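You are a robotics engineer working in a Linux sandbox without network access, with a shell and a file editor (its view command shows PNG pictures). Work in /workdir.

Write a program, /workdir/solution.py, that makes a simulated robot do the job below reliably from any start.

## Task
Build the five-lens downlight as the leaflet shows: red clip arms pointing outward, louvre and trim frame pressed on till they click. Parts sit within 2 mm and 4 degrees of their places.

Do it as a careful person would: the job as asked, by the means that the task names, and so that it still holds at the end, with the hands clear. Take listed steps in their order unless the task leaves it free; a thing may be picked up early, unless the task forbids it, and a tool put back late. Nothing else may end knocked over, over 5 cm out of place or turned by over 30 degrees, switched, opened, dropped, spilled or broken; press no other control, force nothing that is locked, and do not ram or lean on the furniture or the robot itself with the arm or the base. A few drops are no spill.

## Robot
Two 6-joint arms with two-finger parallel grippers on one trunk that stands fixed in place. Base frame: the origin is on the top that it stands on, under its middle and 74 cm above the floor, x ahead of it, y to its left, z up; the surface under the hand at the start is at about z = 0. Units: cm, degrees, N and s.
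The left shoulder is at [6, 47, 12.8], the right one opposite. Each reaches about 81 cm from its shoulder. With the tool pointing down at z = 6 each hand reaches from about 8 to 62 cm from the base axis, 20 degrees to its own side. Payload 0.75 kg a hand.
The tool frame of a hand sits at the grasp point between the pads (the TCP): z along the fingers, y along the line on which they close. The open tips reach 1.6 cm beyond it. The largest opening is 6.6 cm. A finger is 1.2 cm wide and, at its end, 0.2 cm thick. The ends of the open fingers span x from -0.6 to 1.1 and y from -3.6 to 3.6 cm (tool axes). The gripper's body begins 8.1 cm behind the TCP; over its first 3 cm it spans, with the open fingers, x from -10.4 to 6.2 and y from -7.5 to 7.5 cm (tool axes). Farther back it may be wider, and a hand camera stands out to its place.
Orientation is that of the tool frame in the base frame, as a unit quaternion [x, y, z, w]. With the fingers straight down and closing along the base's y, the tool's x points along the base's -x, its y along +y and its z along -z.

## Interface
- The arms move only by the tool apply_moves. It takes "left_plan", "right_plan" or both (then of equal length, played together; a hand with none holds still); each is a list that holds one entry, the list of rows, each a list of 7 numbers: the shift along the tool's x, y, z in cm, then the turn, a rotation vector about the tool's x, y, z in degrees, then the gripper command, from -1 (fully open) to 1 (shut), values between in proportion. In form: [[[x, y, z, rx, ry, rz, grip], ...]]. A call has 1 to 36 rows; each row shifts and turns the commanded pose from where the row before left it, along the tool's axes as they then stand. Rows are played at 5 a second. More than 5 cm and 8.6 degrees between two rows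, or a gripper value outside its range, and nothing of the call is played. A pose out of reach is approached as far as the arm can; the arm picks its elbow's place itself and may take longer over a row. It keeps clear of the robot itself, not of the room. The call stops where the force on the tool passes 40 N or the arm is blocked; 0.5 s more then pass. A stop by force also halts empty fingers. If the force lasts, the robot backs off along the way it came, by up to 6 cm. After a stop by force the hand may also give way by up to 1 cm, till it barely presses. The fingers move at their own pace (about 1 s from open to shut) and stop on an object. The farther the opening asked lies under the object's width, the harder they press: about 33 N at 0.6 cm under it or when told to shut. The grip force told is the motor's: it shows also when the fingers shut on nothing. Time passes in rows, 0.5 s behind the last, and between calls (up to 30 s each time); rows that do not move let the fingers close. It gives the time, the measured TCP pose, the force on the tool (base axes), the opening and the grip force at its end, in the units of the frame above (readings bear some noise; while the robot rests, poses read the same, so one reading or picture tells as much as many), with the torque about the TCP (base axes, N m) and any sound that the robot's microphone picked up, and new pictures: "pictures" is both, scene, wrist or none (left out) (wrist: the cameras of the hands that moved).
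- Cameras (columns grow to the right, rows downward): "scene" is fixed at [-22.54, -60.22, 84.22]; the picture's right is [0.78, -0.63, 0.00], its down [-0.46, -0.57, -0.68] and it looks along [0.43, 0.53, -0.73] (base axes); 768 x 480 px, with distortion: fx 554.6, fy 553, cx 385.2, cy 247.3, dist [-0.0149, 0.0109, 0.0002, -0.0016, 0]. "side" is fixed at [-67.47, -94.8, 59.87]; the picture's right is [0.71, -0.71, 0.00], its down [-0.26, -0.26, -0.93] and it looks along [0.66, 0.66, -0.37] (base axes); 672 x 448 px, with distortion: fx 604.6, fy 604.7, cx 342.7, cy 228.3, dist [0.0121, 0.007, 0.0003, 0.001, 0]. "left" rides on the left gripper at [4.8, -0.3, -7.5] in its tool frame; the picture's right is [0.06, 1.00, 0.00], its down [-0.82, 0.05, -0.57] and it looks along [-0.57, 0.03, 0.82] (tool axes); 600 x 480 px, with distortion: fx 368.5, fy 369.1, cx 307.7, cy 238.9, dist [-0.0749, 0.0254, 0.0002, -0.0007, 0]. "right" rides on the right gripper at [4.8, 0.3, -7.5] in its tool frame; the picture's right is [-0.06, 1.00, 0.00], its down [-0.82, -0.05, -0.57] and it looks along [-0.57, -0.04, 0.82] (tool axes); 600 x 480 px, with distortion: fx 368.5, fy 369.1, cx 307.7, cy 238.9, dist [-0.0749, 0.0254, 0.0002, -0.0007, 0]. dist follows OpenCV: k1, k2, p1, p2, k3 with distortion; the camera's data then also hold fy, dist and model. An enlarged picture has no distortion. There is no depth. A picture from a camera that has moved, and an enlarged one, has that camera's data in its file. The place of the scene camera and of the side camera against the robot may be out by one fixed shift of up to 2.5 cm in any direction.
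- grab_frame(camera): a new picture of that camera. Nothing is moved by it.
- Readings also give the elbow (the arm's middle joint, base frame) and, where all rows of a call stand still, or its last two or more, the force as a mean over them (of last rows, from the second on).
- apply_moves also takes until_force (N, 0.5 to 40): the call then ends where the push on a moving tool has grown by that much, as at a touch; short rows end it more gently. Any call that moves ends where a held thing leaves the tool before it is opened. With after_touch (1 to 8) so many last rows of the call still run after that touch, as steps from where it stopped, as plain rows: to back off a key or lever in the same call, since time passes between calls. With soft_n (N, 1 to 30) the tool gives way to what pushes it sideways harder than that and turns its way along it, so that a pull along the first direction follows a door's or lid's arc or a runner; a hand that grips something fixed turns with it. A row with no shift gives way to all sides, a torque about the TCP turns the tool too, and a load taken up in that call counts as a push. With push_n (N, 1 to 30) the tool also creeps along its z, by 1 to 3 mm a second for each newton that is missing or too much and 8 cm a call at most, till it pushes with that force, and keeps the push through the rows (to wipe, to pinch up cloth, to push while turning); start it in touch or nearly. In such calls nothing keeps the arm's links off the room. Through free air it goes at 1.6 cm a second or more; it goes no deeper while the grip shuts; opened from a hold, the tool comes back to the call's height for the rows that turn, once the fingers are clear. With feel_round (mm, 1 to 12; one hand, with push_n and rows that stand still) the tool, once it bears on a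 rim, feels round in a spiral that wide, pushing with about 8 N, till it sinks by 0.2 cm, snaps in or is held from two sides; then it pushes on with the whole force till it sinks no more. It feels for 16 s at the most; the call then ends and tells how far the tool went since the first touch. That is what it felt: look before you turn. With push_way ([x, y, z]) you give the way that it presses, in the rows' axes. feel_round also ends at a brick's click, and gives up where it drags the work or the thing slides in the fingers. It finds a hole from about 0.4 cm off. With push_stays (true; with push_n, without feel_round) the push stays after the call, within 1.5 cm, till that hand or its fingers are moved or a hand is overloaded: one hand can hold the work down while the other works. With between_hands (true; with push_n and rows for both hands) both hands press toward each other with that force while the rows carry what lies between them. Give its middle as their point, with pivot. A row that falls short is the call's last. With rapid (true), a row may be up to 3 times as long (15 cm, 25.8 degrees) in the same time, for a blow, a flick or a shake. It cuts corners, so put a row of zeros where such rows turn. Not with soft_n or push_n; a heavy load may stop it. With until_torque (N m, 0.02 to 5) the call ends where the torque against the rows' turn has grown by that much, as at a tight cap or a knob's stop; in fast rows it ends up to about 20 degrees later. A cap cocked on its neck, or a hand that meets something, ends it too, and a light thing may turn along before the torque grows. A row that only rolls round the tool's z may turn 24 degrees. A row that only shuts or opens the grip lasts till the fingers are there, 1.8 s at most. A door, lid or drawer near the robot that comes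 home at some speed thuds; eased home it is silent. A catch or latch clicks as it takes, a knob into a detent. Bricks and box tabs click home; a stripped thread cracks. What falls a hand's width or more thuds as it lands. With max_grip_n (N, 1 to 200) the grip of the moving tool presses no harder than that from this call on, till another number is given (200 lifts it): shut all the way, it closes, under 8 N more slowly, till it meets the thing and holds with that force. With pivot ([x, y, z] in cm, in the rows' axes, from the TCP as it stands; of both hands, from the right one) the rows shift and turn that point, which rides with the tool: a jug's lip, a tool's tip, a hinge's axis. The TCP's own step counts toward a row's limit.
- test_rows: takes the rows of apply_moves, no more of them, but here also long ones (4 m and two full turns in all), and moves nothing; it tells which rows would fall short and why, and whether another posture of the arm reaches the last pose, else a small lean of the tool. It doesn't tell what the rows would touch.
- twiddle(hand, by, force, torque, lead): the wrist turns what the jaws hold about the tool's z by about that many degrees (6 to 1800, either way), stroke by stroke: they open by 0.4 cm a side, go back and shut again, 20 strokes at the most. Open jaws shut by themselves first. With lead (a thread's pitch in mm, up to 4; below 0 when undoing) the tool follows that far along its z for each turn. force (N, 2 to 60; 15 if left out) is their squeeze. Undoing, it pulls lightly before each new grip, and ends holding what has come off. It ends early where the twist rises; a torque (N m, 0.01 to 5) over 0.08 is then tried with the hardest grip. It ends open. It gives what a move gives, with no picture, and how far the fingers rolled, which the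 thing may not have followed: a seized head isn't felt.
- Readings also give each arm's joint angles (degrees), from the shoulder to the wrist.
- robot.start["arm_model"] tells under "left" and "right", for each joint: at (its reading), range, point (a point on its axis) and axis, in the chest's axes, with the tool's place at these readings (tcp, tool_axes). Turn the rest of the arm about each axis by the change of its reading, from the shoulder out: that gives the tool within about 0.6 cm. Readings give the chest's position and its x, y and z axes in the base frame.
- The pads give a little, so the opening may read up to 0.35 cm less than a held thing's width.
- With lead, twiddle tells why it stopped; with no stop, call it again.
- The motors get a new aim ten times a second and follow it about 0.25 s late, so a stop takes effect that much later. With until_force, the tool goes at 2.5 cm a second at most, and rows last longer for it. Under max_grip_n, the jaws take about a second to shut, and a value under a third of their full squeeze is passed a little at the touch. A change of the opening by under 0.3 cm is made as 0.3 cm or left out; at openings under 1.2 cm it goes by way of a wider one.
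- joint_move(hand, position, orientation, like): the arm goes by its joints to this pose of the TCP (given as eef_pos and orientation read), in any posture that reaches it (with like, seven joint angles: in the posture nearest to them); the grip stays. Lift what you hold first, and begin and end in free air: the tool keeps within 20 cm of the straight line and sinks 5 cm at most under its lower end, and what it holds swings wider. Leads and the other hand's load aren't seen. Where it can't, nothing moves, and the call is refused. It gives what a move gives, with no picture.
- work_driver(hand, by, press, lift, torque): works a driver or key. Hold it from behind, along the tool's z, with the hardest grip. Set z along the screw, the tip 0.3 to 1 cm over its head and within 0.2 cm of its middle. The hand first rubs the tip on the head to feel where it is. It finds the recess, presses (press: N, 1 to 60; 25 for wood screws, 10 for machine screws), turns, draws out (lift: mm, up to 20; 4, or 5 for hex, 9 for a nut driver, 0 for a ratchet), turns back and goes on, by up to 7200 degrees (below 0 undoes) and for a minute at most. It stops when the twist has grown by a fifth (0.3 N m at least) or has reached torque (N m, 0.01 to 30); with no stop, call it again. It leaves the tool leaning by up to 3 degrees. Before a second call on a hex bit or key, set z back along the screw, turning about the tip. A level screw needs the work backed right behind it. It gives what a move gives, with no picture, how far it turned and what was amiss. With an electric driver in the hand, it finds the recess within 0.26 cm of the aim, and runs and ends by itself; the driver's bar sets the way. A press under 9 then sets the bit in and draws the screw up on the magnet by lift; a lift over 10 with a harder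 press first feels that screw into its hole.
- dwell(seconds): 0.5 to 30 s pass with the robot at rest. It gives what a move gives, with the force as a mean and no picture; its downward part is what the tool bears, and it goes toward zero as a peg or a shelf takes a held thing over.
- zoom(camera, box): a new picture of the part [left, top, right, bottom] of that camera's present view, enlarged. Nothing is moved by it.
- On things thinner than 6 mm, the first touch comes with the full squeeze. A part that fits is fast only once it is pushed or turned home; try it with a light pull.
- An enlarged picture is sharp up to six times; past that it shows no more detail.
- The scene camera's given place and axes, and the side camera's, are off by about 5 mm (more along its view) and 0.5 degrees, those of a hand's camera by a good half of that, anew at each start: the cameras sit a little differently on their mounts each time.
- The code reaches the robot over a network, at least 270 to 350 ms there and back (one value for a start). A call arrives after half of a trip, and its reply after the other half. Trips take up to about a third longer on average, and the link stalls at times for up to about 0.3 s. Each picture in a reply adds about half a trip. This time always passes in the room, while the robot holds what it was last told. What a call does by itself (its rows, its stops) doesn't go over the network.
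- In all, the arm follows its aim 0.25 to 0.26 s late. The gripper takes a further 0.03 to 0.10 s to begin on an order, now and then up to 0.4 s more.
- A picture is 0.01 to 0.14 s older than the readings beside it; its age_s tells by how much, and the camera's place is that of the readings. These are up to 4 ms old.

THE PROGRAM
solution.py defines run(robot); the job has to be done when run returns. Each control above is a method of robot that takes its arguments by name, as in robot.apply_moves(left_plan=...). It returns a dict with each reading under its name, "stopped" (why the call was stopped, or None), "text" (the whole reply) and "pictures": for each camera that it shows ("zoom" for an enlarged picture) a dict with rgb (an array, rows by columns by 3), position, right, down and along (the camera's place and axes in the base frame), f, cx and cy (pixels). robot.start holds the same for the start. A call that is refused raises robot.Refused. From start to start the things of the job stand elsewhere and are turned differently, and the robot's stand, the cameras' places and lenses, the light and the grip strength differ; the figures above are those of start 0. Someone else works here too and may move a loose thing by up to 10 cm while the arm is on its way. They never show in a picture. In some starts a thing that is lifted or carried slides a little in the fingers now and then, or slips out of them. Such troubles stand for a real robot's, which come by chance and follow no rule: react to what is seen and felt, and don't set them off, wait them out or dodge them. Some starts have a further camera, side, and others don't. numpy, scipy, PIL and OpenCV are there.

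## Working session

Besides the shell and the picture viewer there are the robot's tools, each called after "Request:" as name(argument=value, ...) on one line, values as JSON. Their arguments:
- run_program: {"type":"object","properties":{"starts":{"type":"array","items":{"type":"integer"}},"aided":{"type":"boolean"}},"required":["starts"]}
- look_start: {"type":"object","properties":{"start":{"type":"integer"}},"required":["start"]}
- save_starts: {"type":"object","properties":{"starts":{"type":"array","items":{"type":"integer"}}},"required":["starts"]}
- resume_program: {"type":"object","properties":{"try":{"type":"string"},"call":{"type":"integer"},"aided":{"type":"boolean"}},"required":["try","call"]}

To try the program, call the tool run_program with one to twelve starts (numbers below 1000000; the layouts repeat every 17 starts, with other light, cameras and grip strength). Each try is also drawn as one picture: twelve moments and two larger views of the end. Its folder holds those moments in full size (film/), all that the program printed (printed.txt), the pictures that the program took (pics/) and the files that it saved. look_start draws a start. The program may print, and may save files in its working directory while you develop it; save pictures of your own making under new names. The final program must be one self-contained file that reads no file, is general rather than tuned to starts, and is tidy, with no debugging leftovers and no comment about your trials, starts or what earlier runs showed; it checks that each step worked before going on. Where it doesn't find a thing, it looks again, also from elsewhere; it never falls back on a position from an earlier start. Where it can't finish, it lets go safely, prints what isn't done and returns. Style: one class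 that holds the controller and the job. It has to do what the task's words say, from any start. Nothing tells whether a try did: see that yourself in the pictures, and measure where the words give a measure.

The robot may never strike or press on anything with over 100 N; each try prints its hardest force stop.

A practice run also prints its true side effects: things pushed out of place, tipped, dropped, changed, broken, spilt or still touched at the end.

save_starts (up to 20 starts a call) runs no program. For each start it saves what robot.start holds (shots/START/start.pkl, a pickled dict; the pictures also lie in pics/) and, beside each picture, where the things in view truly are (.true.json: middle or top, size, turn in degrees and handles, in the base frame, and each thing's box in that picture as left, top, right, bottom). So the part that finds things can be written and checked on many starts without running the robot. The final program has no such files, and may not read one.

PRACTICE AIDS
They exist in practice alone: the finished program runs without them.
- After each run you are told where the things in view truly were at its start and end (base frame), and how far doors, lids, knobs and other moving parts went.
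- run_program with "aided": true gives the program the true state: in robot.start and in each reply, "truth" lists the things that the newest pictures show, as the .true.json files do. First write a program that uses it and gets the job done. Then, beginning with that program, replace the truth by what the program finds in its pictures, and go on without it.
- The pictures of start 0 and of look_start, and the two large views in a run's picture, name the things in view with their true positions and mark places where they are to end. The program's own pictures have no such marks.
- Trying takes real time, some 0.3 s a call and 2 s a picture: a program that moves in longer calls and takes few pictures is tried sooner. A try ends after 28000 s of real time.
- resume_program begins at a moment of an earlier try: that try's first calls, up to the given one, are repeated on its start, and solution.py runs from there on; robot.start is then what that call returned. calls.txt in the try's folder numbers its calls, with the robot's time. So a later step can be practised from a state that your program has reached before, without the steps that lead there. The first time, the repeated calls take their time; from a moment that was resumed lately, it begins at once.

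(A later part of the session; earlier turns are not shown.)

```bash
cd /workdir && cat dev/src/c_vision.py
```

```text
# ----------------------------------------------------------------------- vision

OPPONENTS = np.array([[1, 1, 1], [-3, 6, -3], [3, 0, -3]], np.float32) / 3


def camera_pose(picture):
    axes = np.array([picture["right"], picture["down"], picture["along"]]).T
    camera = shift(*picture["position"])
    camera[:3, :3] = Rotation.from_matrix(axes).as_matrix()
    return camera


def make_view(picture, camera):
    """A picture with its camera's pose and a mask of the pixels that may be used."""
    rgb = np.asarray(picture["rgb"], np.float32)
    free = np.zeros(rgb.shape[:2], np.uint8)
    free[3:-3, 3:-3] = 1
    soft = cv2.GaussianBlur(rgb, (0, 0), 2.2) @ OPPONENTS.T
    slopes = np.stack([cv2.Sobel(soft, -1, 1, 0), cv2.Sobel(soft, -1, 0, 1)], 2) / 8
    return SimpleNamespace(
        camera=camera, rgb=cv2.GaussianBlur(rgb, (0, 0), 0.7), free=free, classes=None,
        slopes=slopes / (norm(slopes, axis=(2, 3), keepdims=True) + 4),
        focal=np.array([picture["f"], picture.get("fy", picture["f"])]),
        centre=np.array([picture["cx"], picture["cy"]]), lens=picture.get("dist", np.zeros(5)))


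def project(view, points):
    """Pixels of points in the base frame; those behind the camera fall far outside."""
    x, y, z = np.moveaxis((points - view.camera[:3, 3]) @ view.camera[:3, :3], -1, 0)
    z = np.maximum(z, 1e-3)
    x, y = x / z, y / z
    k1, k2, p1, p2 = view.lens[:4]
    r2 = np.minimum(x * x + y * y, 2.0)
    gain = 1 + k1 * r2 + k2 * r2 * r2
    flat = np.stack([x * gain + 2 * p1 * x * y + p2 * (r2 + 2 * x * x),
                     y * gain + 2 * p2 * x * y + p1 * (r2 + 2 * y * y)], -1)
    return np.clip(flat, -20, 20) * view.focal + view.centre


def pixel_index(view, pixels):
    """Row and column of each pixel, held within the picture."""
    rows, columns = view.free.shape
    return (np.clip(pixels[..., 1] + 0.5, 0, rows - 1).astype(int),
            np.clip(pixels[..., 0] + 0.5, 0, columns - 1).astype(int))


def shows(view, points):
    return view.free[pixel_index(view, project(view, points))] > 0


def masked(view, solids, margin=4):
    """The view without the pixels that convex solids (corners in the base frame) cover."""
    free = view.free.copy()
    for corners in solids:
        points = np.linspace(corners[:, None], corners, 5).reshape(-1, 3)
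        points = points[(points - view.camera[:3, 3]) @ view.camera[:3, 2] > 1]
        if len(points):
            hull = cv2.convexHull(project(view, points).round().astype(np.int32))
            cv2.fillConvexPoly(free, hull, 0)
            cv2.polylines(free, [hull], True, 0, 2 * margin)
    return SimpleNamespace(**{**vars(view), "free": free, "classes": None})


def outline(view, shape, pose, others=()):
    """The edge points of a shape that the view should show, with their steps in colour."""
    eye = view.camera[:3, 3]
    sight = shape.points - carry(inv(pose), eye[None])
    first, second = ((normal * sight).sum(1) < 0 for normal in shape.normals)
    sharp = (shape.normals[0] * shape.normals[1]).sum(1) < 0.6
    index = np.flatnonzero((first != second) | (first & sharp))
    in_picture = shows(view, carry(pose, shape.points[index]))
    index = index[in_picture]
    rays = carry(pose, shape.points[index]) - eye
    across = np.cross(rays, shape.tangents[index] @ pose[:3, :3].T)
    broadside = norm(across, axis=1) > 0.2 * norm(rays, axis=1)
    across *= (norm(rays, axis=1) / (norm(across, axis=1) + 1e-9) / view.focal[0])[:, None]
    pairs = np.vstack([rays + across, rays - across])
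    depth = np.full(len(pairs), np.inf)
    paint, shadow = np.full(len(pairs), GREEN), np.full(len(pairs), 18.0)
    for thing, where in [(shape, pose), *others]:
        reach, face = cast(thing, where, eye, pairs)
        nearer = reach < depth
        depth[nearer], face = reach[nearer], face[nearer]
        paint[nearer] = thing.colours[face]
        shadow[nearer] = 32 * (1 - np.maximum(thing.planes[face, :3] @ where[2, :3], 0))
    if norm(pose[:3, 3] - eye) > 27:  # from afar a lens is plain white
        paint[paint == GLASS] = WHITE
    step = np.subtract(*np.split(PALETTE[paint] - shadow[:, None], 2))
    shown = np.abs(np.minimum(*np.split(depth, 2)) - 1) < 0.02
    keep = shown & broadside & (norm(step, axis=1) > 8)
    index, spots = index[keep], rays[keep] + eye
    pixels = project(view, spots)
    along = project(view, spots + 1e-3 * shape.tangents[index] @ pose[:3, :3].T) - pixels
    normal = along[:, ::-1] * [1, -1] / norm(along, axis=1)[:, None]
    normal *= np.sign(((project(view, spots + across[keep]) - pixels) * normal).sum(1))[:, None]
    # Close by, glass may look lighter or darker than its surroundings: a step of unknown sign.
    contrast = np.c_[step[keep] @ OPPONENTS.T, np.zeros(len(index))]
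    unsure = (np.maximum(*np.split(paint, 2))[keep] == GLASS) & (np.abs(contrast[:, 0]) < 110)
    contrast[unsure, 3], contrast[unsure, 0] = 20 + 0.6 * np.abs(contrast[unsure, 0]), 0
    contrast[unsure & (norm(contrast[:, 1:3], axis=1) < 25), 1:3] = 0
    weight = np.clip(norm(contrast, axis=1) / 120, 0.2, 1)
    hue = contrast / norm(contrast, axis=1)[:, None]
    crosswise = np.abs(shape.tangents[index, X]) < 0.7  # these few alone fix a long part lengthwise
    weight[crosswise] *= np.clip(0.5 * weight[~crosswise].sum() / (weight[crosswise].sum() + 1), 1, 4)
    return SimpleNamespace(points=shape.points[index], normal=normal, share=in_picture.mean(),
                           hue=hue[:, :3], unsigned=hue[:, 3], weight=weight)


def edge_offsets(view, edges, pixels, reach):
    """How far along its normal each expected edge is found, and how strong it is there."""
    span = np.arange(-reach - 1, reach + 1.01, 0.5)
    lines = (pixels[:, None] + edges.normal[:, None] * span[:, None]).astype(np.float32)
    profile = cv2.remap(view.rgb, lines, None, cv2.INTER_LINEAR, borderMode=cv2.BORDER_REPLICATE)
    slope = profile[:, 2:] - profile[:, :-2]
    size, hue = norm(slope, axis=2), slope @ OPPONENTS.T
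    alike = (hue * edges.hue[:, None]).sum(2) >= 0.1 * norm(hue, axis=2) * (edges.unsigned == 0)[:, None]
    before, here, after = size[:, :-2], size[:, 1:-1], size[:, 2:]
    peak = (here >= after) & (here > before) & alike[:, 1:-1]
    peak &= view.free[pixel_index(view, lines[:, 2:-2])] > 0
    score = peak * np.sqrt(here) * np.exp(-(span[2:-2] / reach) ** 2)
    best = np.arange(len(score)), score.argmax(1)
    bend = before[best] - 2 * here[best] + after[best] - 1e-6
    offset = span[2:-2][best[1]] + 0.25 * np.clip((before[best] - after[best]) / bend, -1, 1)
    return offset, np.clip((here[best] - 2) / (1 + 0.08 * profile.mean((1, 2))), 0, 1) * peak[best]


def fit(view, shape, pose, others=(), reaches=(7, 5, 4, 3, 2, 2), spread=(2.0, 4.0)):
    """Fit a pose to the picture's edges.  It strays from the given one by about spread
    (cm, degrees) where they say little.  Support is the share of edges that were found."""
    start, prior = pose, np.repeat(spread, 3) ** -2.0
    for reach in reaches:
        edges = outline(view, shape, pose, others)
        if len(edges.points) < 12:
            return SimpleNamespace(pose=start, support=0.0, share=0.0)
        spots = carry(pose, edges.points)
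        pixels = project(view, spots)
        offset, strength = edge_offsets(view, edges, pixels, reach)
        slide = ((project(view, spots + 1e-4 * np.eye(3)[:, None]) - pixels) * edges.normal).sum(2).T
        rates = np.c_[slide, np.radians(np.cross(spots - pose[:3, 3], slide))] * 1e4
        step, home = np.zeros(6), between(pose, start)
        for tolerance in (1.0, 0.6, 0.4, 0.3, 0.3):
            miss = (offset - rates @ step) / (reach * tolerance)
            weight = edges.weight * strength / (1 + miss ** 2) ** 2 / reach
            information = rates.T @ (rates * weight[:, None])
            step = np.linalg.solve(information + np.diag(prior), rates.T @ (weight * offset) + prior * home)
        pose = moved(pose, step)
    found = strength * np.exp(-(offset - rates @ step) ** 2)
    return SimpleNamespace(pose=pose, support=found @ edges.weight / edges.weight.sum(),
                           share=edges.share, covariance=inv(information + np.diag(prior) / 100))


def align(view, shape, pose, reach, others=()):
    """Slide a pose across the picture, by up to reach pixels, to where its edges match best.
    Returns the score and the pose."""
    edges = outline(view, shape, pose, others)
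    if len(edges.points) < 12:
        return -1.0, pose
    steps = np.array(list(product(range(-(reach // 3) * 3, reach + 1, 3), repeat=2)))
    some = np.linspace(0, len(edges.points) - 1, 120).astype(int)
    spots, weight = carry(pose, edges.points[some]), edges.weight[some]
    index = pixel_index(view, project(view, spots) + steps[:, None])
    slopes = np.einsum("snij,ni->snj", view.slopes[index], edges.normal[some])
    match = (slopes * edges.hue[some]).sum(2) + np.abs(slopes[..., 0]) * edges.unsigned[some]
    match[view.free[index] == 0] = 0.1
    score = match @ weight / weight.sum() - 0.03 * (steps ** 2).sum(1) / reach ** 2
    middle = spots.mean(0)
    rates = project(view, middle + 1e-3 * view.camera[:3, :2].T) - project(view, middle)
    slide = view.camera[:3, :2] @ np.linalg.solve(rates.T * 1e3, steps[score.argmax()])
    return score.max(), shift(*slide) @ pose


def variants(view, pose, headings=(0,), depths=(0,), slides=(0,)):
    """The pose turned, moved by shares of its distance from the camera, and slid lengthwise."""
    sight = pose[:3, 3] - view.camera[:3, 3]
    return [shift(*sight * depth) @ pose @ shift(slide) @ turn(Z, heading)
            for heading, depth, slide in product(headings, depths, slides)]


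def locate(view, shape, guesses, reach, others=(), keep=3, **options):
    """The best fit that the most promising guesses lead to."""
    ranked = sorted((align(view, shape, guess, reach, others) for guess in guesses), key=lambda a: -a[0])
    fits = [fit(view, shape, pose, others, **options) for _, pose in ranked[:keep]]
    return max(fits, key=lambda found: found.support + 0.1 * found.share)
```

```bash
cd /workdir && cat dev/src/d_search.py
```

```text
# ---------------------------------------------------------- searching the table

CELL = 0.3
UNSEEN = 0.55
TABLE_X, TABLE_Y = np.meshgrid(np.arange(-24, 68, CELL), np.arange(-66, 62, CELL), indexing="ij")


def colour_classes(view):
    """How much each pixel looks like each colour, with the green mat as white balance."""
    red, green, blue = np.moveaxis(view.rgb, -1, 0)
    mat = (green > 1.25 * red) & (green > 1.08 * blue) & (green > 40)
    balance = PALETTE[GREEN] / np.median(view.rgb[mat], 0) if mat.mean() > 0.01 else 1.0
    red, green, blue = np.moveaxis(view.rgb * np.float32(balance), -1, 0)
    light = (red + green + blue) / 3
    greenness = (green - np.maximum(red, blue)) / (light + 10)
    warmth = ((red + green) / 2 - blue) / (light + 10)
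    redness = (red - green) / (light + 10)

    def ramp(value, start, end):
        return np.clip((value - start) / (end - start), 0, 1)

    classes = np.zeros((len(PALETTE),) + light.shape, np.float32)
    classes[GREEN] = ramp(greenness, 0.06, 0.13) * ramp(light, 15, 30)
    plain = 1 - classes[GREEN]
    classes[WHITE] = plain * ramp(light, 125, 185) * ramp(warmth, 0.26, 0.16)
    classes[BLACK] = plain * ramp(light, 90, 55)
    classes[BEIGE] = ramp(warmth, 0.08, 0.16) * ramp(light, 95, 135) * ramp(redness, 0.4, 0.25)
    classes[YELLOW] = ramp(warmth, 0.14, 0.4) * ramp(light, 100, 140) * ramp(redness, 0.6, 0.4)
    classes[RED] = ramp(redness, 0.25, 0.55) * ramp((green - blue) / (light + 10), 0.5, 0.35)
    classes[GREY] = plain * ramp(light, 50, 75) * ramp(light, 200, 170) * ramp(np.abs(warmth), 0.18, 0.1)
    return classes


def classes_of(view):
    if view.classes is None:
        view.classes, view.maps = colour_classes(view), {}
        view.classes[:, view.free == 0] = UNSEEN
    return view.classes


def table_map(view, height):
    """The view's colour classes laid out on the table's grid, for things of that height.
    Cells that the view does not show hold a middling value."""
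    classes, level = classes_of(view), round(height / 0.6)
    if level not in view.maps:
        grid = np.stack([TABLE_X, TABLE_Y, np.full(TABLE_X.shape, level * 0.6)], -1)
        rows, columns = pixel_index(view, project(view, grid))
        view.maps[level] = np.ascontiguousarray(classes[:, rows, columns])
    return view.maps[level]


def template(shape):
    """Points on a shape's top by colour, and a ring of points on the ground round it."""
    size = (shape.high - shape.low)[:2]
    spacing = np.sqrt(size.prod() / 500)
    axes = [np.arange(low + spacing / 2, high, spacing) for low, high in zip(shape.low[:2], shape.high)]
    eye = np.array([0, 0, 500.0])
    rays = np.stack(np.meshgrid(*axes, [0.0]), -1).reshape(-1, 3) - eye
    reach, face = cast(shape, np.eye(4), eye, rays)
    hit = np.isfinite(reach)
    spots, colours = eye + rays[hit] * reach[hit, None], shape.colours[face[hit]]
    groups = {colour: spots[colours == colour] for colour in set(colours) - {STEEL, SHADE, GLASS}}
    groups = {colour: points[np.linspace(0, len(points) - 1, 37).astype(int)]
              for colour, points in groups.items() if len(points) > 8}
    circle = cone(1, 1, 0, 0)[:20, None, :2] * (0.45 + 0.01 * size.max())
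    rim = cv2.convexHull(np.float32(shape.corners[:, :2] + circle).reshape(-1, 2))[:, 0]
    rim = np.vstack([rim, rim[:1]])
    run = np.r_[0, np.cumsum(norm(np.diff(rim, axis=0), axis=1))]
    marks = np.linspace(0, run[-1], 36, endpoint=False)
    ring = np.c_[np.interp(marks, run, rim[:, 0]), np.interp(marks, run, rim[:, 1]), 0 * marks]
    return groups, ring, np.bincount(colours, minlength=len(PALETTE))[list(groups)].argmax()


def spot(view, shape, headings, count, kit=None, height=0.0):
    """The places (score, pose) where a shape's top and the ground round it match the view
    best.  The ground is the green mat, or the grey kitting board at the pose kit."""
    groups, ring, largest = template(shape)
    groups = {colour: points + [0, 0, height] for colour, points in groups.items()}
    main = list(groups)[largest]
    on_kit = 0.0
    if kit is not None:
        local = carry(inv(kit), np.stack([TABLE_X, TABLE_Y, 0 * TABLE_X], -1))
        on_kit = (np.abs(local) < shape_of("kit").high + 3).all(-1)
    levels = [table_map(view, z) for z in (0, height + shape.high[2])]
    ground = np.max([np.maximum(level[GREEN], level[GREY] * on_kit) for level in levels], 0)
    ground = ground.astype(np.float32)
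    width = int((shape.high - shape.low)[:2].min() / CELL)
    present = table_map(view, groups[main][:, 2].min())[main]
    likely = cv2.blur(np.float32((present > 0.4) & (present != np.float32(UNSEEN))), (width, width)) > 0.15
    likely &= cv2.blur(np.float32(ground > UNSEEN + 0.1), (2 * width + 6,) * 2) > 0.2
    stride = 1 + (width > 30) * 2
    likely[np.arange(likely.shape[0]) % stride > 0] = False
    likely[:, np.arange(likely.shape[1]) % stride > 0] = False
    cells = np.flatnonzero(likely)

    def mean_over(points, heading, layers):
        steps = np.round(carry(turn(Z, heading), points)[:, :2] / CELL).astype(int) @ [ground.shape[1], 1]
        return np.mean([layer.take(cells + step, mode="clip") for step, layer in zip(steps, layers)], 0)

    scores = np.zeros((len(headings), len(cells)))
    for row, heading in zip(scores, headings):
        inside = [mean_over(points, heading, [table_map(view, z)[colour] for z in points[:, 2]])
                  for colour, points in groups.items()]
        row[:] = (inside[largest] + np.mean(inside, 0)) / 2 * mean_over(ring, heading, [ground] * len(ring))
    x, y, best, found = TABLE_X.flat[cells], TABLE_Y.flat[cells], scores.max(0), []
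    while len(found) < count and best.max(initial=0) > 0.1:
        i = best.argmax()
        found.append((best[i], standing(x[i], y[i], headings[scores[:, i].argmax()], height)))
        best[np.hypot(x - x[i], y - y[i]) < max(2.0, 0.6 * shape.high[0])] = 0
    return found


def grounded(view, pose, height):
    """The pose slid along the line of sight to a height, and levelled."""
    eye = view.camera[:3, 3]
    x, y, _ = eye + (pose[:3, 3] - eye) * (eye[2] - height) / (eye[2] - pose[2, 3])
    return standing(x, y, heading_of(pose), height)


def colour_match(view, shape, pose):
    """How well the least matching colour on a shape's top shows in the view."""
    matches = []
    for colour, points in template(shape)[0].items():
        spots = carry(pose, points)
        rows, columns = pixel_index(view, project(view, spots[shows(view, spots)]))
        matches.append(classes_of(view)[colour, rows, columns].sum() / (len(rows) + 1))
    return min(matches)


def find_long(view, shape, kit=None, others=(), height=0.0, facing=None):
    """The best fit of a long thing anywhere in the view, or None.  If its ends differ, facing
    lists the directions along which its x axis may roughly lie."""
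    fits = []
    for score, pose in spot(view, shape, np.arange(0, 180, 6), 2, kit, height):
        if score > 0.3:
            cut = not shows(view, carry(pose, shape.corners * 1.15)).all()
            headings = [180 * (way @ pose[:3, X] < 0) for way in facing] if facing else [0]
            guesses = variants(view, pose, headings, (-0.05, 0, 0.05), (-PITCH, 0, PITCH) if cut else (0,))
            fits.append(locate(view, shape, guesses, 9, others))
    fits = [found for found in fits if found.support > 0.6 and found.share > 0.45
            and colour_match(view, shape, found.pose) > 0.25]
    return max(fits, key=lambda found: found.support, default=None)


# Small parts are first spotted by a mark: its shape, and where it is on the part.
MARKS = {"lens": (make_shape([(cone(1.1, 1.1, 1.5, 1.6), WHITE)]), (0, 0, 1.4)),
         "clip": (make_shape([(cone(0.65, 0.65, 0.5, 0.6), RED)]), (2.7, 0, 0.6))}
# How they may lie: the usual way first.
ATTITUDES = {"lens": [np.eye(4), turn(Y, 56)],
             "clip": [turn(Y, 31), turn(Y, 10), turn(X, 90), turn(X, -90)]}

# A lens may also wedge askew in its hole.
WEDGED = shift(z=1.4) @ turn(Z, np.arange(0, 360, 30)) @ shift(-0.3) @ turn(Y, 40) @ shift(z=-0.8)


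def mark_of(kind, pose):
    return carry(pose, np.array([MARKS[kind][1]]))[0, :2]


def find_small(view, kind, place, others=()):
    """The best fit of a lens or a clip whose mark is near place, a point on its ground."""
    best = None
    for attitude in ATTITUDES[kind]:
        lying = resting(kind, attitude)
        lying[:2, 3] -= mark_of(kind, lying)
        headings = np.arange(0, 360, 20 if tilt_of(attitude) else 360)
        found = locate(view, shape_of(kind), shift(*place) @ turn(Z, headings) @ lying, 9, others,
                       reaches=(5, 4, 3, 2, 2), spread=(0.7, 3))
        if best is None or found.support > best.support + 0.1:
            best = found
        if best.support > 0.85:
            break
    return best
```

```bash
cd /workdir && cat dev/src/e_motion.py
```

```text
# ------------------------------------------------------------- controller and job

SIDE_WALL, FRONT_WALL = 57.5, 64.0  # the arms keep inside these
MAST_BALLS = np.array([[0, 0, 2.5, 6.0]] + [[-0.27 * z, 0, z, 3.8] for z in range(8, 70, 4)])
FOOT_BALLS = np.array([[x, y, z, r] for x, y, _ in SHOULDER.values() for z, r in ((0, 8), (12, 8.5))])
PARKED = {"left": standing(32, 44, 180, 22), "right": standing(32, -47, 180, 22)}
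SITE_BALLS = np.array([[x, 0, 2, 3.2 if abs(x) < 8 else 2.0] for x in range(-10, 11, 2)])
APPROACH = 9.0  # a part is first looked at from this far above its grasp
PLAY = 1.3  # the fingers open this much wider than the part
HOVER = 3.0  # a part is lined up this far above its seat
AWAY = {"left": np.array([-0.5, -1, 0]), "right": np.array([-0.5, 1, 0])}  # where reach runs out
HOPELESS = 100  # moves that cost this much are not tried


def sidestep(kind):
    """How far a held part must move aside for the camera to see what is below it."""
    return 2.0 + 0.75 * WIDTH[kind]


@dataclass(eq=False)
class Thing:
    """Something on the table.  A part has a pose in the hand while it is held, and
    a seat in the body's frame once it is fitted."""
    kind: str
    pose: np.ndarray
    in_hand: np.ndarray = None
    seat: np.ndarray = None
    fast: bool = False  # whether it has clicked
    seen_by: str = None  # the hand that has last seen it from close by


class Setback(Exception):
    """An attempt went wrong in a way that another attempt may put right."""


class Downlight:
    """Drives the two arms and builds the downlight step by step."""

    def __init__(self, robot):
        self.robot = robot
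        self.state = robot.start
        self.random = np.random.default_rng(0)
        self.offsets = {hand: np.zeros(6) for hand in HANDS}  # true joint angles less read ones
        self.doubt = {hand: np.diag([0.5, 0.6, 0.8, 2.5, 2.5, 3.0]) ** 2 for hand in HANDS}
        self.aim = {hand: self.joints(hand) for hand in HANDS}  # commanded joint angles
        self.slack = {hand: np.zeros(6) for hand in HANDS}
        self.aim_known = {hand: False for hand in HANDS}
        self.opening = {hand: FULL_GAP for hand in HANDS}
        self.mount = {}
        self.held = {hand: None for hand in HANDS}
        self.clicks = 0  # how many have been heard
        self.balked = []  # (hand, posture, penalty) of moves that have gone wrong
        self.things = []
        self.body = Thing("body", np.eye(4))
        self.site = np.eye(4)  # where the body is to stand
        self.last_seen = []  # where to look first for something that has gone missing
        self.product = shape_of("body")  # the body with all that has been fitted to it

    # ---- readings

    def joints(self, hand):
        tool = shift(*self.state[f"{hand}_eef_pos"])
        tool[:3, :3] = Rotation.from_quat(self.state[f"{hand}_orientation"]).as_matrix()
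        return posture(hand, tool @ TOOL_TO_PINCH) + self.offsets[hand]

    def pose(self, hand):
        return hand_pose(hand, self.joints(hand))

    def gap(self, hand):
        return self.state[f"{hand}_finger_gap"]

    # ---- moving

    def rows(self, hand, postures):
        commands = np.array([self.aim[hand], *postures]) - self.offsets[hand]
        tools = hand_pose(hand, commands) @ inv(TOOL_TO_PINCH)
        grip = 1 - 2 * self.opening[hand] / FULL_GAP
        return [[*map(float, seen_from(a, b)), grip] for a, b in zip(tools, tools[1:])]

    def play(self, hand, postures, rest=1, **options):
        """Lead the command through postures.  Returns False if the call was cut short."""
        postures = list(postures)
        postures += [postures[-1] if postures else self.aim[hand]] * rest
        for first in range(0, len(postures), 36):
            batch = postures[first:first + 36]
            lag = self.aim[hand] - self.joints(hand)
            plan = {f"{hand}_plan": [self.rows(hand, batch)]}
            self.state = self.robot.apply_moves(**plan, **options)
            self.clicks += bool(re.search("heard:.*(snap|click)", self.state["text"]))
            if self.state["stopped"] or "out of reach" in self.state["text"]:
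                self.aim[hand], self.slack[hand] = self.joints(hand), np.zeros(6)
                self.aim_known[hand] = False
                return False
            self.aim[hand] = batch[-1]
            taken_up = batch[-1] - self.joints(hand) - lag
            self.slack[hand] = np.clip(self.slack[hand] + taken_up, -DEAD_BAND, DEAD_BAND)
        return True

    def reset_aim(self, hand):
        """Command the pose that the hand has, since rows only ever add to the command."""
        joints = self.joints(hand)
        try:
            self.state = self.robot.joint_move(hand=hand, position=self.state[f"{hand}_eef_pos"],
                                               orientation=self.state[f"{hand}_orientation"])
        except self.robot.Refused:
            return
        self.aim[hand], self.aim_known[hand] = joints, True

    def lead(self, hand, change):
        """What each joint's command needs in addition to get over its friction."""
        share = np.clip(np.abs(change) / [0.04, 0.08, 0.08, 0.08, 0.08, 0.12], 0, 1) ** 2
        return share * (DEAD_BAND * np.sign(change) - self.slack[hand]) * [1, 1, 1, 0, 0, 1]

    def glide(self, hand, goal, pace=1.5, rest=1, **options):
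        """Move the measured pose along a straight line to goal, pace cm to a row."""
        here = self.pose(hand)
        step = between(here, goal)
        count = int(max(norm(step[:3]) / pace, norm(step[3:]) / (3 * pace))) + 1
        line = np.array([moved(here, step * n / count) for n in range(1, count + 1)])
        changes = posture(hand, line) - self.joints(hand)
        if np.isnan(changes).any() or np.abs(np.diff(changes, axis=0, prepend=0)).max() > 30:
            return False
        return self.play(hand, self.aim[hand] + self.lead(hand, changes[-1]) + changes, rest, **options)

    def nudge(self, hand, error):
        """One small move that takes out an error, above all in x, y and heading."""
        weights = np.array([30, 30, 10, 1, 1, 5.0])
        rates = jacobian(hand, self.joints(hand)) * weights[:, None]
        change = np.linalg.solve(rates.T @ rates + np.diag([1, 8, 4, 1, 1, 0.2]), rates.T @ (weights * error))
        return self.play(hand, [self.aim[hand] + self.lead(hand, change) + change * [1, 1, 1, 0.8, 0.8, 1]])

    def settle(self, hand, goal, within=0.06, tries=8):
        """Nudge the hand until it rests on goal.  Returns whether it does."""
        for _ in range(tries):
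            error = between(self.pose(hand), goal)
            if norm(error[:2]) < within and np.all(
                    np.abs(error[2:]) < np.array([0.0, 0.7, 0.7, 0.1]) + 2 * within):
                return True
            error[2:5] -= np.clip(error[2:5], [-0.04, -0.4, -0.4], [0.04, 0.4, 0.4])
            if norm(error[:3]) > 2 or norm(error[3:]) > 6 or not self.nudge(hand, error):
                return False
        return False

    def reach(self, hand, goal, within=0.15, pace=1.5):
        """Glide to goal and settle there."""
        if not self.glide(hand, goal, pace):
            raise Setback("the arm was stopped")
        self.settle(hand, goal, within)
        if norm(between(self.pose(hand), goal)[:3]) > 0.3 + 2 * within:
            raise Setback("the arm fell short")

    def set_opening(self, hand, opening):
        self.opening[hand] = float(np.clip(opening, 0, FULL_GAP))
        self.play(hand, [], rest=2)

    # ---- keeping clear

    def carried(self, thing):
        return (thing if thing.seat is None else self.body) in self.held.values()

    def clearance(self, balls, ignore=(), floor=0.0):
        """Least distance from balls to the table and the things on it."""
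        centres, radii = balls[..., :3], balls[..., 3]
        room = centres[..., 2] - floor
        for thing in self.things:
            if thing not in ignore and not self.carried(thing):
                for planes in bounds_of(thing.kind):
                    planes = planes @ inv(thing.pose)
                    room = np.minimum(room, (centres @ planes[:, :3].T + planes[:, 3]).max(-1))
        return (room - radii).min(-1)

    def arm_room(self, hand, joints, extra=None, ignore=(), floor=0.0, other_parked=False):
        """Least distance from an arm to the room, the things and the rest of the robot."""
        result = np.full(joints.shape[:-1], -9.0)
        possible = joint_room(hand, joints - self.offsets[hand]) >= 0
        balls = arm_balls(hand, joints[possible], extra)
        other = HANDS[hand == "left"]
        other_joints = posture(other, PARKED[other]) if other_parked else self.joints(other)
        trunk = np.vstack([MAST_BALLS, arm_balls(other, other_joints, finger_balls(5)[::8])])
        room = self.clearance(balls, ignore, floor)
        room = np.minimum(room, ([FRONT_WALL, SIDE_WALL] - balls[..., :2] - balls[..., 3:]).min((-1, -2)))
        for mine, fixed in ((balls, trunk), (balls[..., len(UPPER_ARM_BALLS) + 1:, :], FOOT_BALLS)):
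            square = ((mine[..., :3] ** 2).sum(-1)[..., None] + (fixed[:, :3] ** 2).sum(-1)
                      - 2 * mine[..., :3] @ fixed[:, :3].T)
            apart = np.sqrt(np.maximum(square, 0)) - mine[..., 3:] - fixed[:, 3]
            room = np.minimum(room, apart.min((-1, -2)))
        result[possible] = room
        return result

    def load_balls(self, hand):
        """Balls round the fingertips and round what they hold, with a margin."""
        balls = np.array([[0, side * self.gap(hand) / 2, z, 1.5] for side in SIDES for z in (1, 5)])
        part = self.held[hand]
        return np.vstack([balls, placed_balls(part.in_hand, part_balls(part.kind))]) if part else balls

    def routes(self, hand, start, end):
        """Lists of postures that lead clear of everything from start to end, shortest first."""
        extra = self.load_balls(hand)

        def room(joints):
            return self.arm_room(hand, joints, extra, floor=2.5)

        def clear(a, b):
            line = room(np.linspace(a, b, int(np.abs(b - a).max() / 3) + 3))
            return line.min() >= min(0.5, line[0] - 0.3, line[-1] - 0.3)

        start = np.clip(start, *(np.add(limit[hand], self.offsets[hand]) + margin
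                                 for limit, margin in ((JOINT_LOW, 0.01), (JOINT_HIGH, -0.01))))
        if clear(start, end):
            yield [end]
        middle = (start + end) / 2
        for size in (8, 20, 40):
            detours = middle + self.random.normal(size=(120, 6)) * size * [1, 1, 1, 0.6, 0.6, 2]
            detours = detours[room(detours) > 2]
            for via in detours[np.argsort(norm(detours - middle, axis=1))][:25]:
                if clear(start, via) and clear(via, end):
                    yield [via, end]
        for _ in range(150):
            vias = np.array([start, end]) + self.random.normal(size=(2, 6)) * [15, 20, 25, 10, 20, 30]
            if room(vias).min() > 2 and clear(start, vias[0]) and clear(*vias) and clear(vias[1], end):
                yield [*vias, end]

    @staticmethod
    def path(hand, corners, pace):
        """Postures along straight joint moves, with the hand no more than pace cm apart."""
        postures = []
        for a, b in zip(corners, corners[1:]):
            time = np.linspace(0, 1, 41)
            line = hand_pose(hand, a + (b - a) * time[:, None])
            steps = np.array([between(p, q) for p, q in zip(line, line[1:])])
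            cost = np.maximum((norm(steps[:, :3], axis=1) + 0.03 * norm(steps[:, 3:], axis=1)) / pace,
                              norm(steps[:, 3:], axis=1) / 7.5)
            total = np.r_[0, np.cumsum(cost + 1e-6)]
            marks = np.cumsum([0.4, 0.7] + [1.0] * int(max(total[-1] - 1, 0)) + [0.7, 0.35])
            share = np.interp(marks / marks[-1] * total[-1], total, time)
            postures += list(a + (b - a) * share[:, None])
        return postures

    def passable(self, hand, postures):
        """Whether the robot's own check lets the hand follow postures."""
        stride = len(postures) // 35 + 1
        rows = self.rows(hand, postures[::-1][::stride][::-1])
        try:
            return "fall short" not in self.robot.test_rows(**{f"{hand}_plan": [rows]})["text"]
        except self.robot.Refused:
            return False

    def travel(self, hand, goal):
        """Bring the hand through free air to goal.  Returns whether it got there."""
        if not self.aim_known[hand]:
            self.reset_aim(hand)
        start, end = self.aim[hand], posture(hand, goal)
        if joint_room(hand, end - self.offsets[hand]) < 0:
            return False
        for _, route in zip(range(6), self.routes(hand, start, end)):
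            postures = self.path(hand, [start, *route], 3.0 if self.held[hand] else 4.5)
            if self.passable(hand, postures):
                if not self.play(hand, postures, rest=2):
                    return False
                last = end - [start, *route][-2]
                self.slack[hand] = np.where(np.abs(last) > 2, DEAD_BAND * np.sign(last), self.slack[hand])
                return True
        return False

    def park(self, hand):
        there = norm(between(self.pose(hand), PARKED[hand]) / [1, 1, 1, 3, 3, 3]) < 6
        return there or self.travel(hand, PARKED[hand])

    def make_way_for(self, hand):
        if not self.park(HANDS[hand == "left"]):
            raise Setback("the other arm could not make way")
```

```bash
cd /workdir && cat dev/src/f_sight.py dev/src/g_plan.py
```

```text
    # ---- seeing

    def grab(self, hand):
        """A picture from a hand's camera, with the readings that go with it."""
        self.play(hand, [], pictures="wrist")
        return self.state["pictures"][hand]

    def calibrate(self, hand):
        """Find from the look of the fingertips where the camera sits on the hand."""
        picture = self.grab(hand)
        mount, gap = inv(self.pose(hand)) @ camera_pose(picture), self.gap(hand)
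        view = masked(make_view(picture, mount), [finger_corners(gap, side, 3.2, 7.2) for side in SIDES])
        guesses = variants(view, np.eye(4), depths=(-0.05, 0, 0.05))
        found = locate(view, finger_shape(gap, 0.05), guesses, 21, spread=(1.0, 0.01))
        self.mount[hand] = inv(found.pose) @ mount if found.support > 0.5 else mount
        return found.support > 0.5

    def view(self, hand, picture, load=False):
        """A hand's picture without what the robot hides.  With load, the fingertips and
        what they hold stay in."""
        pose, gap, part = self.pose(hand), self.gap(hand), self.held[hand]
        view = make_view(picture, pose @ self.mount[hand])
        view = masked(view, [carry(pose, finger_corners(gap + wider, side, low, 7.2)) for side in SIDES
                             for wider, low in ((0, 3 * load), (1, 3), (3, 4))], 3)
        if part and not load:
            view = masked(view, [carry(pose @ part.in_hand, shape_of(part.kind).corners)], 7)
        return view

    def look(self, hand):
        return self.view(hand, self.grab(hand))

    def holder(self):
        return next((hand for hand in HANDS if self.held[hand]), None)

    def known(self, kind):
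        """The things of a kind that are known and not yet fitted."""
        return [thing for thing in self.things if thing.kind == kind and thing.seat is None]

    def assembly(self):
        return [thing for thing in self.things if thing.kind == "body" or thing.seat is not None]

    def shape(self, thing):
        return self.product if thing.kind == "body" else shape_of(thing.kind)

    def neighbours(self, thing):
        """Shapes and poses of the things that may show beside or in front of a thing."""
        return [(self.shape(other), other.pose) for other in self.things
                if other is not thing and other.seat is None and other.kind != "leaflet"
                and other not in self.held.values() and norm((other.pose - thing.pose)[:2, 3])
                < self.shape(other).high[0] + self.shape(thing).high[0] + 2]

    def note(self, kind, pose, thing=None):
        """Record where a thing is.  What is fitted to the body goes with it."""
        if thing is None and kind not in SMALL:
            thing = self.body if kind == "body" else next(iter(self.known(kind)), None)
        thing = thing or Thing(kind, pose)
        if thing not in self.things:
            self.things.append(thing)
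        thing.pose = pose
        if kind == "body":
            for part in self.things:
                if part.seat is not None:
                    part.pose = pose @ part.seat
        return thing

    def level(self, hand, fits):
        """Learn a hand's joint offsets from fits of things that lie flat on the table."""
        doubt = self.doubt[hand] + np.diag([0.05, 0.1, 0.1, 0.25, 0.25, 0.2]) ** 2
        rates, change = jacobian(hand, self.joints(hand)), np.zeros(6)
        for found in fits:
            lever = (found.pose - self.pose(hand))[:3, 3]
            effect = np.vstack([rates[2] + np.radians(np.cross(rates[3:].T, lever)[:, 2]), rates[3:5]])
            flat = standing(*found.pose[:2, 3], heading_of(found.pose))
            miss = between(found.pose, flat)[2:5] - effect @ change
            noise = 4 * found.covariance[2:5, 2:5] + np.diag([0.15, 0.8, 0.8]) ** 2
            weight = inv(effect @ doubt @ effect.T + noise)
            if miss @ weight @ miss < 16:
                gain = doubt @ effect.T @ weight
                change, doubt = change + gain @ miss, doubt - gain @ effect @ doubt
        self.doubt[hand] = doubt
        self.offsets[hand], self.aim[hand] = self.offsets[hand] + change, self.aim[hand] + change

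    def find_leaflet(self, view, guesses):
        found = locate(view, shape_of("leaflet"), guesses, 27, keep=5, spread=(3, 2))
        if found.support > 0.5 and found.share > 0.2:
            self.note("leaflet", grounded(view, found.pose, 0.0))

    def take_stock(self, hand):
        """Look through a hand's camera and bring the list of things up to date."""
        picture = self.grab(hand)
        view, before = self.view(hand, picture), self.pose(hand)
        taken = [thing.kind for thing in self.things if thing.seat is not None or thing in self.held.values()]
        shapes = {kind: self.product if kind == "body" else shape_of(kind)
                  for kind in ("kit", "body", "carrier", "louvre", "trim") if kind not in taken}
        facing = {"kit": [np.ones(3), -np.ones(3)], "body": [self.body.pose[:3, X]]}
        fits = {kind: find_long(view, shape, facing=facing.get(kind)) for kind, shape in shapes.items()}
        fits = {kind: found for kind, found in fits.items() if found}
        for kit in self.known("kit") * ("kit" not in fits):
            found = locate(view, shapes["kit"], variants(view, kit.pose, (-2, 0, 2)), 21, spread=(1.0, 1.0))
            if found.support > 0.6 and found.share > 0.15:
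                fits["kit"] = found
        self.level(hand, fits.values())
        change = self.pose(hand) @ inv(before)
        poses = {kind: change @ found.pose for kind, found in fits.items()}
        if "body" in poses and self.body.seen_by:
            if norm(between(self.body.pose, poses["body"]) / [1, 1, 2, 9, 9, 4]) < 2.5:
                poses["body"] = self.body.pose
            else:
                self.body.seen_by = None
        seen = [self.note(kind, pose) for kind, pose in poses.items()]

        view = self.view(hand, picture)
        for leaflet in self.known("leaflet"):
            if shows(view, carry(leaflet.pose, np.linspace([0, -21, 0], [0, 21, 0], 20))).mean() > 0.4:
                self.find_leaflet(view, variants(view, leaflet.pose, (-4, 0, 4), slides=(-3, 0, 3)))
            view = masked(view, [carry(leaflet.pose, shape_of("leaflet").corners)])
        view = masked(view, [box(-1, 1, -1, 1, -1, 1) * 0.8 * ball[3] + ball[:3] for ball in MAST_BALLS[:10]])
        kit = next((thing.pose for thing in self.known("kit")), None)
        under = [] if kit is None else [(shape_of("kit"), kit)]
        if "board" not in taken:
            found = find_long(view, shape_of("board"), kit, under, 1.5)
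            seen += [self.note("board", found.pose)] if found else []
        view = masked(view, [carry(part.pose, shape_of(part.kind).corners) for part in self.assembly()
                             if not self.carried(part)], 2)
        for kind in SMALL:
            seen += self.note_small(view, kind, kit, under) if self.free_seats(kind) else []
        for thing in list(self.things):
            if thing.kind in SEATS and thing.seat is None and thing not in seen + list(self.held.values()):
                if shows(view, carry(thing.pose, part_balls(thing.kind)[:, None, :3]
                                     + box(-1, 1, -1, 1, 0, 0)).reshape(-1, 3)).mean() > 0.9:
                    self.things.remove(thing)
        return seen

    def note_small(self, view, kind, kit, under):
        """Record the loose lenses or clips that a view shows, and return them."""
        large = [thing for thing in self.things if thing.kind not in (kind, "kit", "leaflet", "lens")
                 or thing.seat is not None]
        seen = []
        for score, mark in spot(view, MARKS[kind][0], [0], 24, kit):
            x, y = mark[:2, 3]
            covered = any((planes @ inv(thing.pose) @ [x, y, thing.pose[2, 3] + 0.1, 1]).max() < 0.3
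                          for thing in large if not self.carried(thing)
                          for planes in bounds_of(thing.kind))
            if score < 0.35 or covered:
                continue
            on_kit = kit is not None and np.all(np.abs(inv(kit) @ [x, y, 0, 1])[:2] < shape_of("kit").high[:2])
            found = find_small(view, kind, (x, y, 0.6 * on_kit), under)
            if found.support < {"lens": 0.66, "clip": 0.5}[kind] or found.share < 0.7:
                continue
            distance = {thing: norm(mark_of(kind, thing.pose) - mark_of(kind, found.pose))
                        for thing in self.known(kind) if thing not in self.held.values()}
            if all(distance[thing] > 1.5 for thing in seen):
                near = [thing for thing in distance if distance[thing] < 3.5 and thing not in seen]
                seen.append(self.note(kind, found.pose, min(near, key=distance.get, default=None)))
        return seen

    def track(self, view, thing, reach=15, spread=(1.0, 3.0)):
        """Fit a thing close to where it is expected."""
        found = locate(view, self.shape(thing), variants(view, thing.pose, (-2, 0, 2), (-0.03, 0, 0.03)),
                       reach, self.neighbours(thing), keep=2, spread=spread)
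        self.log("  track", thing.kind, round(found.support, 2), seen_from(thing.pose, found.pose))
        if found.support < (0.38 if thing is self.body else 0.45):
            raise Setback(f"the {thing.kind} is not where it was")
        return found.pose

    def check_hold(self, hand, picture):
        """See how the hand holds its part.  Returns whether the part has slid in the fingers."""
        part, pose = self.held[hand], self.pose(hand)
        if self.gap(hand) < WIDTH[part.kind] - 0.6:
            raise Setback(f"the {part.kind} is not in the fingers")
        view, shape, before = self.view(hand, picture, load=True), self.shape(part), pose @ part.in_hand
        others = [(finger_shape(max(self.gap(hand), WIDTH[part.kind]) + 0.08, 9), pose)] + [
            (self.shape(thing), thing.pose) for thing in self.things
            if thing is not part and thing.seat is None and norm((thing.pose - pose)[:2, 3]) < 40]
        round_part = part.kind == "lens"  # its outline tells too little about its tilt
        spread, pitches = ((0.4, 0.3), (0,)) if round_part else ((0.4, 3.0), (-20, -10, -4, 0, 4, 10, 20))
        kept = fit(view, shape, before, others, reaches=(3, 2), spread=(0.01, 0.1))
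        found = fit(view, shape, before, others, spread=spread)
        if max(kept.support, found.support) < 0.72 or norm(between(before, found.pose)[:3]) > 0.15:
            step = between(part.in_hand, squared(part.kind, part.in_hand))
            holds = [moved(part.in_hand, step * share) for share in ((0, 0.5, 1) if norm(step) > 6 else (0,))]
            guesses = [pose @ turn(Y, pitch) @ shift(x, 0, z) @ hold for hold in holds
                       for pitch, x, z in product(pitches, (-1, 0, 1), (-0.5, 0, 0.4))]
            found = max(found, locate(view, shape, guesses, 15, others, keep=5, spread=spread),
                        key=lambda f: f.support)
        if found.support < kept.support + 0.03:
            found = kept
        self.log("  hold", round(kept.support, 2), round(found.support, 2), seen_from(before, found.pose))
        if found.support < 0.45:
            raise Setback(f"the {part.kind} is not seen in the fingers")
        part.in_hand = inv(pose) @ found.pose
        return norm(between(before, found.pose) / [1, 1, 1, 10, 10, 10]) > 0.15

    # ---- searching

    def vantages(self, hand, target, distance, steep=10, across=False):
        """Hand poses from which the camera sees the pose target, the most convenient first.
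        The line of sight should be steep degrees off the vertical.  With across, the target's
        length should lie across the picture, above the fingertips."""
        angles = np.array(list(product(range(0, 360, 15), (-5, 10, 20, 30, 40, 50, 60))), float)
        slant = target @ turn(Z, angles[:, 0]) @ turn(Y, angles[:, 1])
        poses = slant @ shift(z=distance) @ turn(Y, -12 if across else -20) @ shift(-4.4, 0, -9.15)
        joints = posture(hand, poses)
        room = self.arm_room(hand, joints, self.load_balls(hand), floor=4.0)
        sight = carry(slant, np.array([[0, 0, z] for z in np.linspace(4, distance, 12)]))
        hidden = (norm(sight[:, :, None] - MAST_BALLS[:, :3], axis=-1) < MAST_BALLS[:, 3]).any((1, 2))
        cost = (np.abs(np.nan_to_num(joints) - self.joints(hand)).max(1) / 6 + 40 * hidden
                + np.abs(angles[:, 1] - steep) * (1 + (steep > 30)) - 2 * np.minimum(room, 4)
                + across * 60 * np.cos(np.radians(angles[:, 0])) ** 2)
        return [poses[i] for i in np.argsort(cost) if room[i] > 1]

    def face(self, hand, target, distance, steep=10, across=False, anew=False):
        """Bring a hand's camera to where it sees target.  Returns whether that worked."""
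        self.make_way_for(hand)
        if not self.held[hand]:
            self.opening[hand] = FULL_GAP
        poses = [pose for pose in self.vantages(hand, target, distance, steep, across)
                 if not anew or norm(between(self.pose(hand), pose)[3:]) > 22]
        return any(self.travel(hand, pose) for pose in poses[:3])

    def hints(self, kinds):
        """Places where the scene camera shows something like these parts."""
        for hand in HANDS:
            self.park(hand)
        picture = self.robot.grab_frame(camera="scene")["pictures"]["scene"]
        view, places = make_view(picture, camera_pose(picture)), []
        kit = next((thing.pose for thing in self.known("kit")), None)
        for kind in kinds:
            shape, headings = (MARKS[kind][0], [0]) if kind in SMALL else (shape_of(kind), np.arange(0, 180, 6))
            spots = [pose[:2, 3] for score, pose in spot(view, shape, headings, 20, kit) if score > 0.3]
            places += [place for place in spots if self.clearance(np.array([[*place, 1, 0]]), floor=-9) > 4][:3]
        return places

    def missing(self, wanted):
        return [kind for kind in dict.fromkeys(wanted) if len(self.known(kind)) < wanted.count(kind)]

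    def search(self, wanted, near=()):
        """Look until the wanted kinds of part are known: near the given places, where the
        scene camera hints, and then all over the table."""
        def places():
            yield from near
            yield from self.hints(self.missing(wanted))
            for side, x, y in product(SIDES, (45, 25, 5), (42, 24, 6)):
                yield np.array([x, side * y]) + self.random.uniform(-3, 3, 2)

        for x, y in places() if self.missing(wanted) else ():
            hand = self.holder() or HANDS[int(y < 0)]
            if self.face(hand, shift(x, y), 34):
                self.take_stock(hand)
            if not self.missing(wanted):
                break
        return not self.missing(wanted)

    def survey(self):
        """Find the leaflet, calibrate both hands and look the table over."""
        picture = self.state["pictures"]["scene"]
        self.find_leaflet(make_view(picture, camera_pose(picture)), [
            standing(*place) for place in product(range(25, 60, 10), range(-20, 21, 10), range(-14, 15, 7))])
        for hand in HANDS:
            self.park(hand)
            self.calibrate(hand)
        for hand, side in zip(HANDS[::-1], SIDES[::-1]):
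            for x, y in ((34, 30), (14, 26), (8, 8), (30, 6)):
                if self.face(hand, shift(x, side * y), 42):
                    self.take_stock(hand)

    # ---- planning

    def pose_costs(self, hand, poses, ignore=()):
        """How awkward hand poses are for the arm; infinite where it cannot take them up."""
        joints = posture(hand, poses)
        room = self.arm_room(hand, joints, ignore=ignore, other_parked=True)
        freedom = joint_room(hand, joints - self.offsets[hand])
        stretch = np.maximum(-38 - joints[..., 2], 0) / 12
        cost = tilt_of(poses) / 20 + np.maximum(2.5 - room, 0) + np.maximum(4 - freedom, 0) / 2 + stretch ** 2
        for other, balked, penalty in self.balked:
            cost += (other == hand) * penalty * np.exp(-(norm(joints - balked, axis=-1) / 25) ** 2)
        return np.where(room > 0.3, cost, np.inf)

    def pick_costs(self, hand, thing, pose=None, chosen=slice(None)):
        """Cost of picking a thing up, for each of its symmetries (rows) and grasps (columns)."""
        kind, pose = thing.kind, thing.pose if pose is None else pose
        choices, awkward = (values[chosen] for values in grasps(kind))
        poses = (pose @ symmetries(kind))[:, None] @ choices
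        roll = np.abs(poses[..., 2, 1])
        cost = np.where(roll < 0.56, awkward + 60 * np.maximum(roll - 0.15, 0), np.inf)
        on_body = kind == "body" or pose[2, 3] > 2.2 and norm((pose - self.body.pose)[:2, 3]) < 9
        ignore = [thing] + self.assembly() * bool(on_body)
        for stage in (poses, poses @ shift(z=APPROACH), shift(z=5) @ poses):
            cost[cost < np.inf] += self.pose_costs(hand, stage[cost < np.inf], ignore) / 2
        fingers = np.vstack([finger_balls(WIDTH[kind] + spare) for spare in (0, PLAY)])
        floor = carry(pose, shape_of(kind).corners)[:, 2].min()
        floor -= 1.0 * on_stands(kind, pose)
        tips = placed_balls(poses[cost < np.inf], fingers)
        room = self.clearance(tips, [thing] + ignore * (kind != "lens"), floor - 0.3)
        squeeze = 8 * np.maximum(0.6 - room, 0) + 30 * np.maximum(-room, 0)
        cost[cost < np.inf] += np.where((room > -0.7) & (tips[..., 2].min(-1) > floor - 0.25), squeeze, np.inf)
        return cost

    def place_costs(self, hand, kind, seat, choices):
        """Cost of bringing a part to a seat (in the base frame), by symmetry and grasp."""
        seats, aside = (seat @ symmetries(kind, True))[:, None], sidestep(kind)
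        stages = (np.eye(4), shift(0, aside, HOVER), shift(0, -aside, HOVER), shift(0, aside, HOVER + 3.5))
        poses = np.array([seats @ stage @ choices for stage in stages])
        return self.pose_costs(hand, poses, self.assembly()).sum(0) / 2

    def direct_costs(self, hand, kind, seat, spare=0.6):
        """For each grasp, the cost of fitting a part to a seat with it, with spare cm of reach left."""
        choices, costs = grasps(kind)
        good = suits(kind, choices)
        costs = np.full(len(costs), np.inf)
        costs[good] = self.place_costs(hand, kind, shift(*AWAY[hand] * spare) @ seat, choices[good]).min(0)
        return costs

    def free_places(self, balls, ignore):
        """Poses in the middle of the table at which balls have room, with that room."""
        x, y, heading = np.array(list(product(range(16, 44, 3), range(-27, 28, 3), range(0, 360, 15)))).T
        poses = turn(Z, heading)
        poses[:, 0, 3], poses[:, 1, 3] = x, y
        room = self.clearance(placed_balls(poses, balls), ignore, floor=-9)
        return poses[room > 1.2], room[room > 1.2]

    def moving_costs(self, hand, site):
        """For each grasp of the body, the cost of setting it down at a site with it."""
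        poses = (site @ symmetries("body"))[:, None] @ grasps("body")[0]
        return sum(self.pose_costs(hand, shift(*AWAY[hand][:2], z) @ poses, self.assembly()) for z in (0, 7)).min(0)

    def building_cost(self, site, picks, spare):
        """Cost of fitting the remaining parts at a site, given the costs of picking them up."""
        total = 0.0
        for kind in dict.fromkeys(self.to_do()):
            seats = self.free_seats(kind)
            for seat in seats[::max(len(seats) - 1, 1)]:
                fitting = {hand: 2 * self.direct_costs(hand, kind, site @ seat, spare) for hand in HANDS}
                easiest = min(costs.min() for costs in fitting.values())
                if easiest > HOPELESS and kind == self.to_do()[0]:
                    return np.inf
                for part in self.known(kind):
                    direct = min((picks[hand, part] + fitting[hand]).min() for hand in HANDS)
                    regrasp = easiest + min(picks[hand, part].min() for hand in HANDS)
                    if kind == "board":  # it is hard to pick up from the bare table
                        total += min(direct, regrasp + 200, 300)
                    else:
                        total += min(direct, regrasp + 20, 80) / (1 + (kind in SMALL))
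                total += min(easiest / 2, 30)
        return total

    def choose_site(self):
        """Where to build, or None for where the body is, and the loose parts that are in the way."""
        body = self.body
        parts = [thing for thing in self.things if thing.kind in SEATS and thing.seat is None]
        picks = {(hand, part): self.pick_costs(hand, part).min(0) for hand in HANDS for part in parts + [body]}
        movable = [part for part in parts if part.kind != "board" and not self.holder()
                   and min(picks[hand, part].min() for hand in HANDS) < 20]
        sites, room = self.free_places(SITE_BALLS, self.assembly() + movable)
        balls, in_way = placed_balls(sites, SITE_BALLS), np.zeros((len(sites), len(movable)), bool)
        for blocks, part in zip(in_way.T, movable):
            apart = self.clearance(balls, [thing for thing in self.things if thing is not part], floor=-9)
            blocks[:] = apart < 1.2
            room = np.where(blocks, room, np.minimum(room, apart))
        bother = 20 + 35 * in_way.sum(1) - 3 * np.minimum(room, 4)
        order = np.argsort(norm(sites[:, :2, 3] - [28, 1], axis=1) + bother / 8 + 99 * (sites[:, 1, 0] < 0))
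        options = []
        for i in order[:60]:
            moving = min(((0 if self.holder() else picks[hand, body]) + self.moving_costs(hand, sites[i])).min()
                         for hand in ([self.holder()] if self.holder() else HANDS))
            options.append((self.building_cost(sites[i], picks, 2.0) + bother[i] + moving, sites[i],
                            [part for part, blocks in zip(movable, in_way[i]) if blocks]))
        here = standing(*body.pose[:2, 3], heading_of(body.pose))
        if not self.holder() and self.clearance(placed_balls(here, SITE_BALLS), self.assembly(), floor=-9) > 0:
            options.append((self.building_cost(here, picks, 1.5) - 12, None, []))
        best, site, blockers = min(options, key=lambda option: option[0], default=(np.inf, None, []))
        if best == np.inf:
            raise Setback("there is no room to build")
        return site, blockers

    def choose_rest(self, hand, seats):
        """Where to set the held part down, so that it can best be fitted to one of the seats from
        there, or without seats, so that it is out of the way."""
        part = self.held[hand]
        kind, grasp = part.kind, inv(part.in_hand)
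        if on_stands(kind, part.pose):
            return part.pose
        balls = part_balls(kind) + [0, 0, 0, 1.0]
        places, room = self.free_places(balls, [])
        body = self.body.pose
        taken = carry(np.array([body, self.site]), SITE_BALLS[:, :3]).reshape(-1, 3)
        places = places[norm(carry(places, balls[:, :3])[:, :, None] - taken, axis=-1).min((1, 2)) > 6]
        wanted = [28, 0 if seats else 22 * np.sign(SHOULDER[hand][Y])]
        fitting = {other: np.min([self.direct_costs(other, kind, body @ seat) for seat in seats], 0)
                   for other in HANDS if seats}
        usual = ATTITUDES[kind][0] if kind in SMALL else np.eye(4)
        as_it_lay = turn(Z, -heading_of(part.pose)) @ shift(*-part.pose[:3, 3]) @ part.pose
        options = []
        for extra, attitude in ((0, usual), (30, as_it_lay)):
            poses = places @ resting(kind, attitude)
            cost = sum(self.pose_costs(hand, shift(z=z) @ poses @ grasp) for z in (0, 7)) / 2 + extra
            cost += norm(poses[:, :2, 3] - wanted, axis=1) / 4
            for i in [i for i in np.argsort(cost + self.random.uniform(0, 3, len(cost))) if cost[i] < np.inf][:60]:
                after = [(self.pick_costs(other, part, shift(*AWAY[other]) @ poses[i], costs < np.inf)
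                          + costs[costs < np.inf]).min(initial=np.inf) for other, costs in fitting.items()]
                options.append((cost[i] + min(after + [50]), poses[i]))
            if options and min(option[0] for option in options) < 30:
                break
        if not options:
            raise Setback(f"there is no room to set the {kind} down")
        return min(options, key=lambda option: option[0])[1]
```

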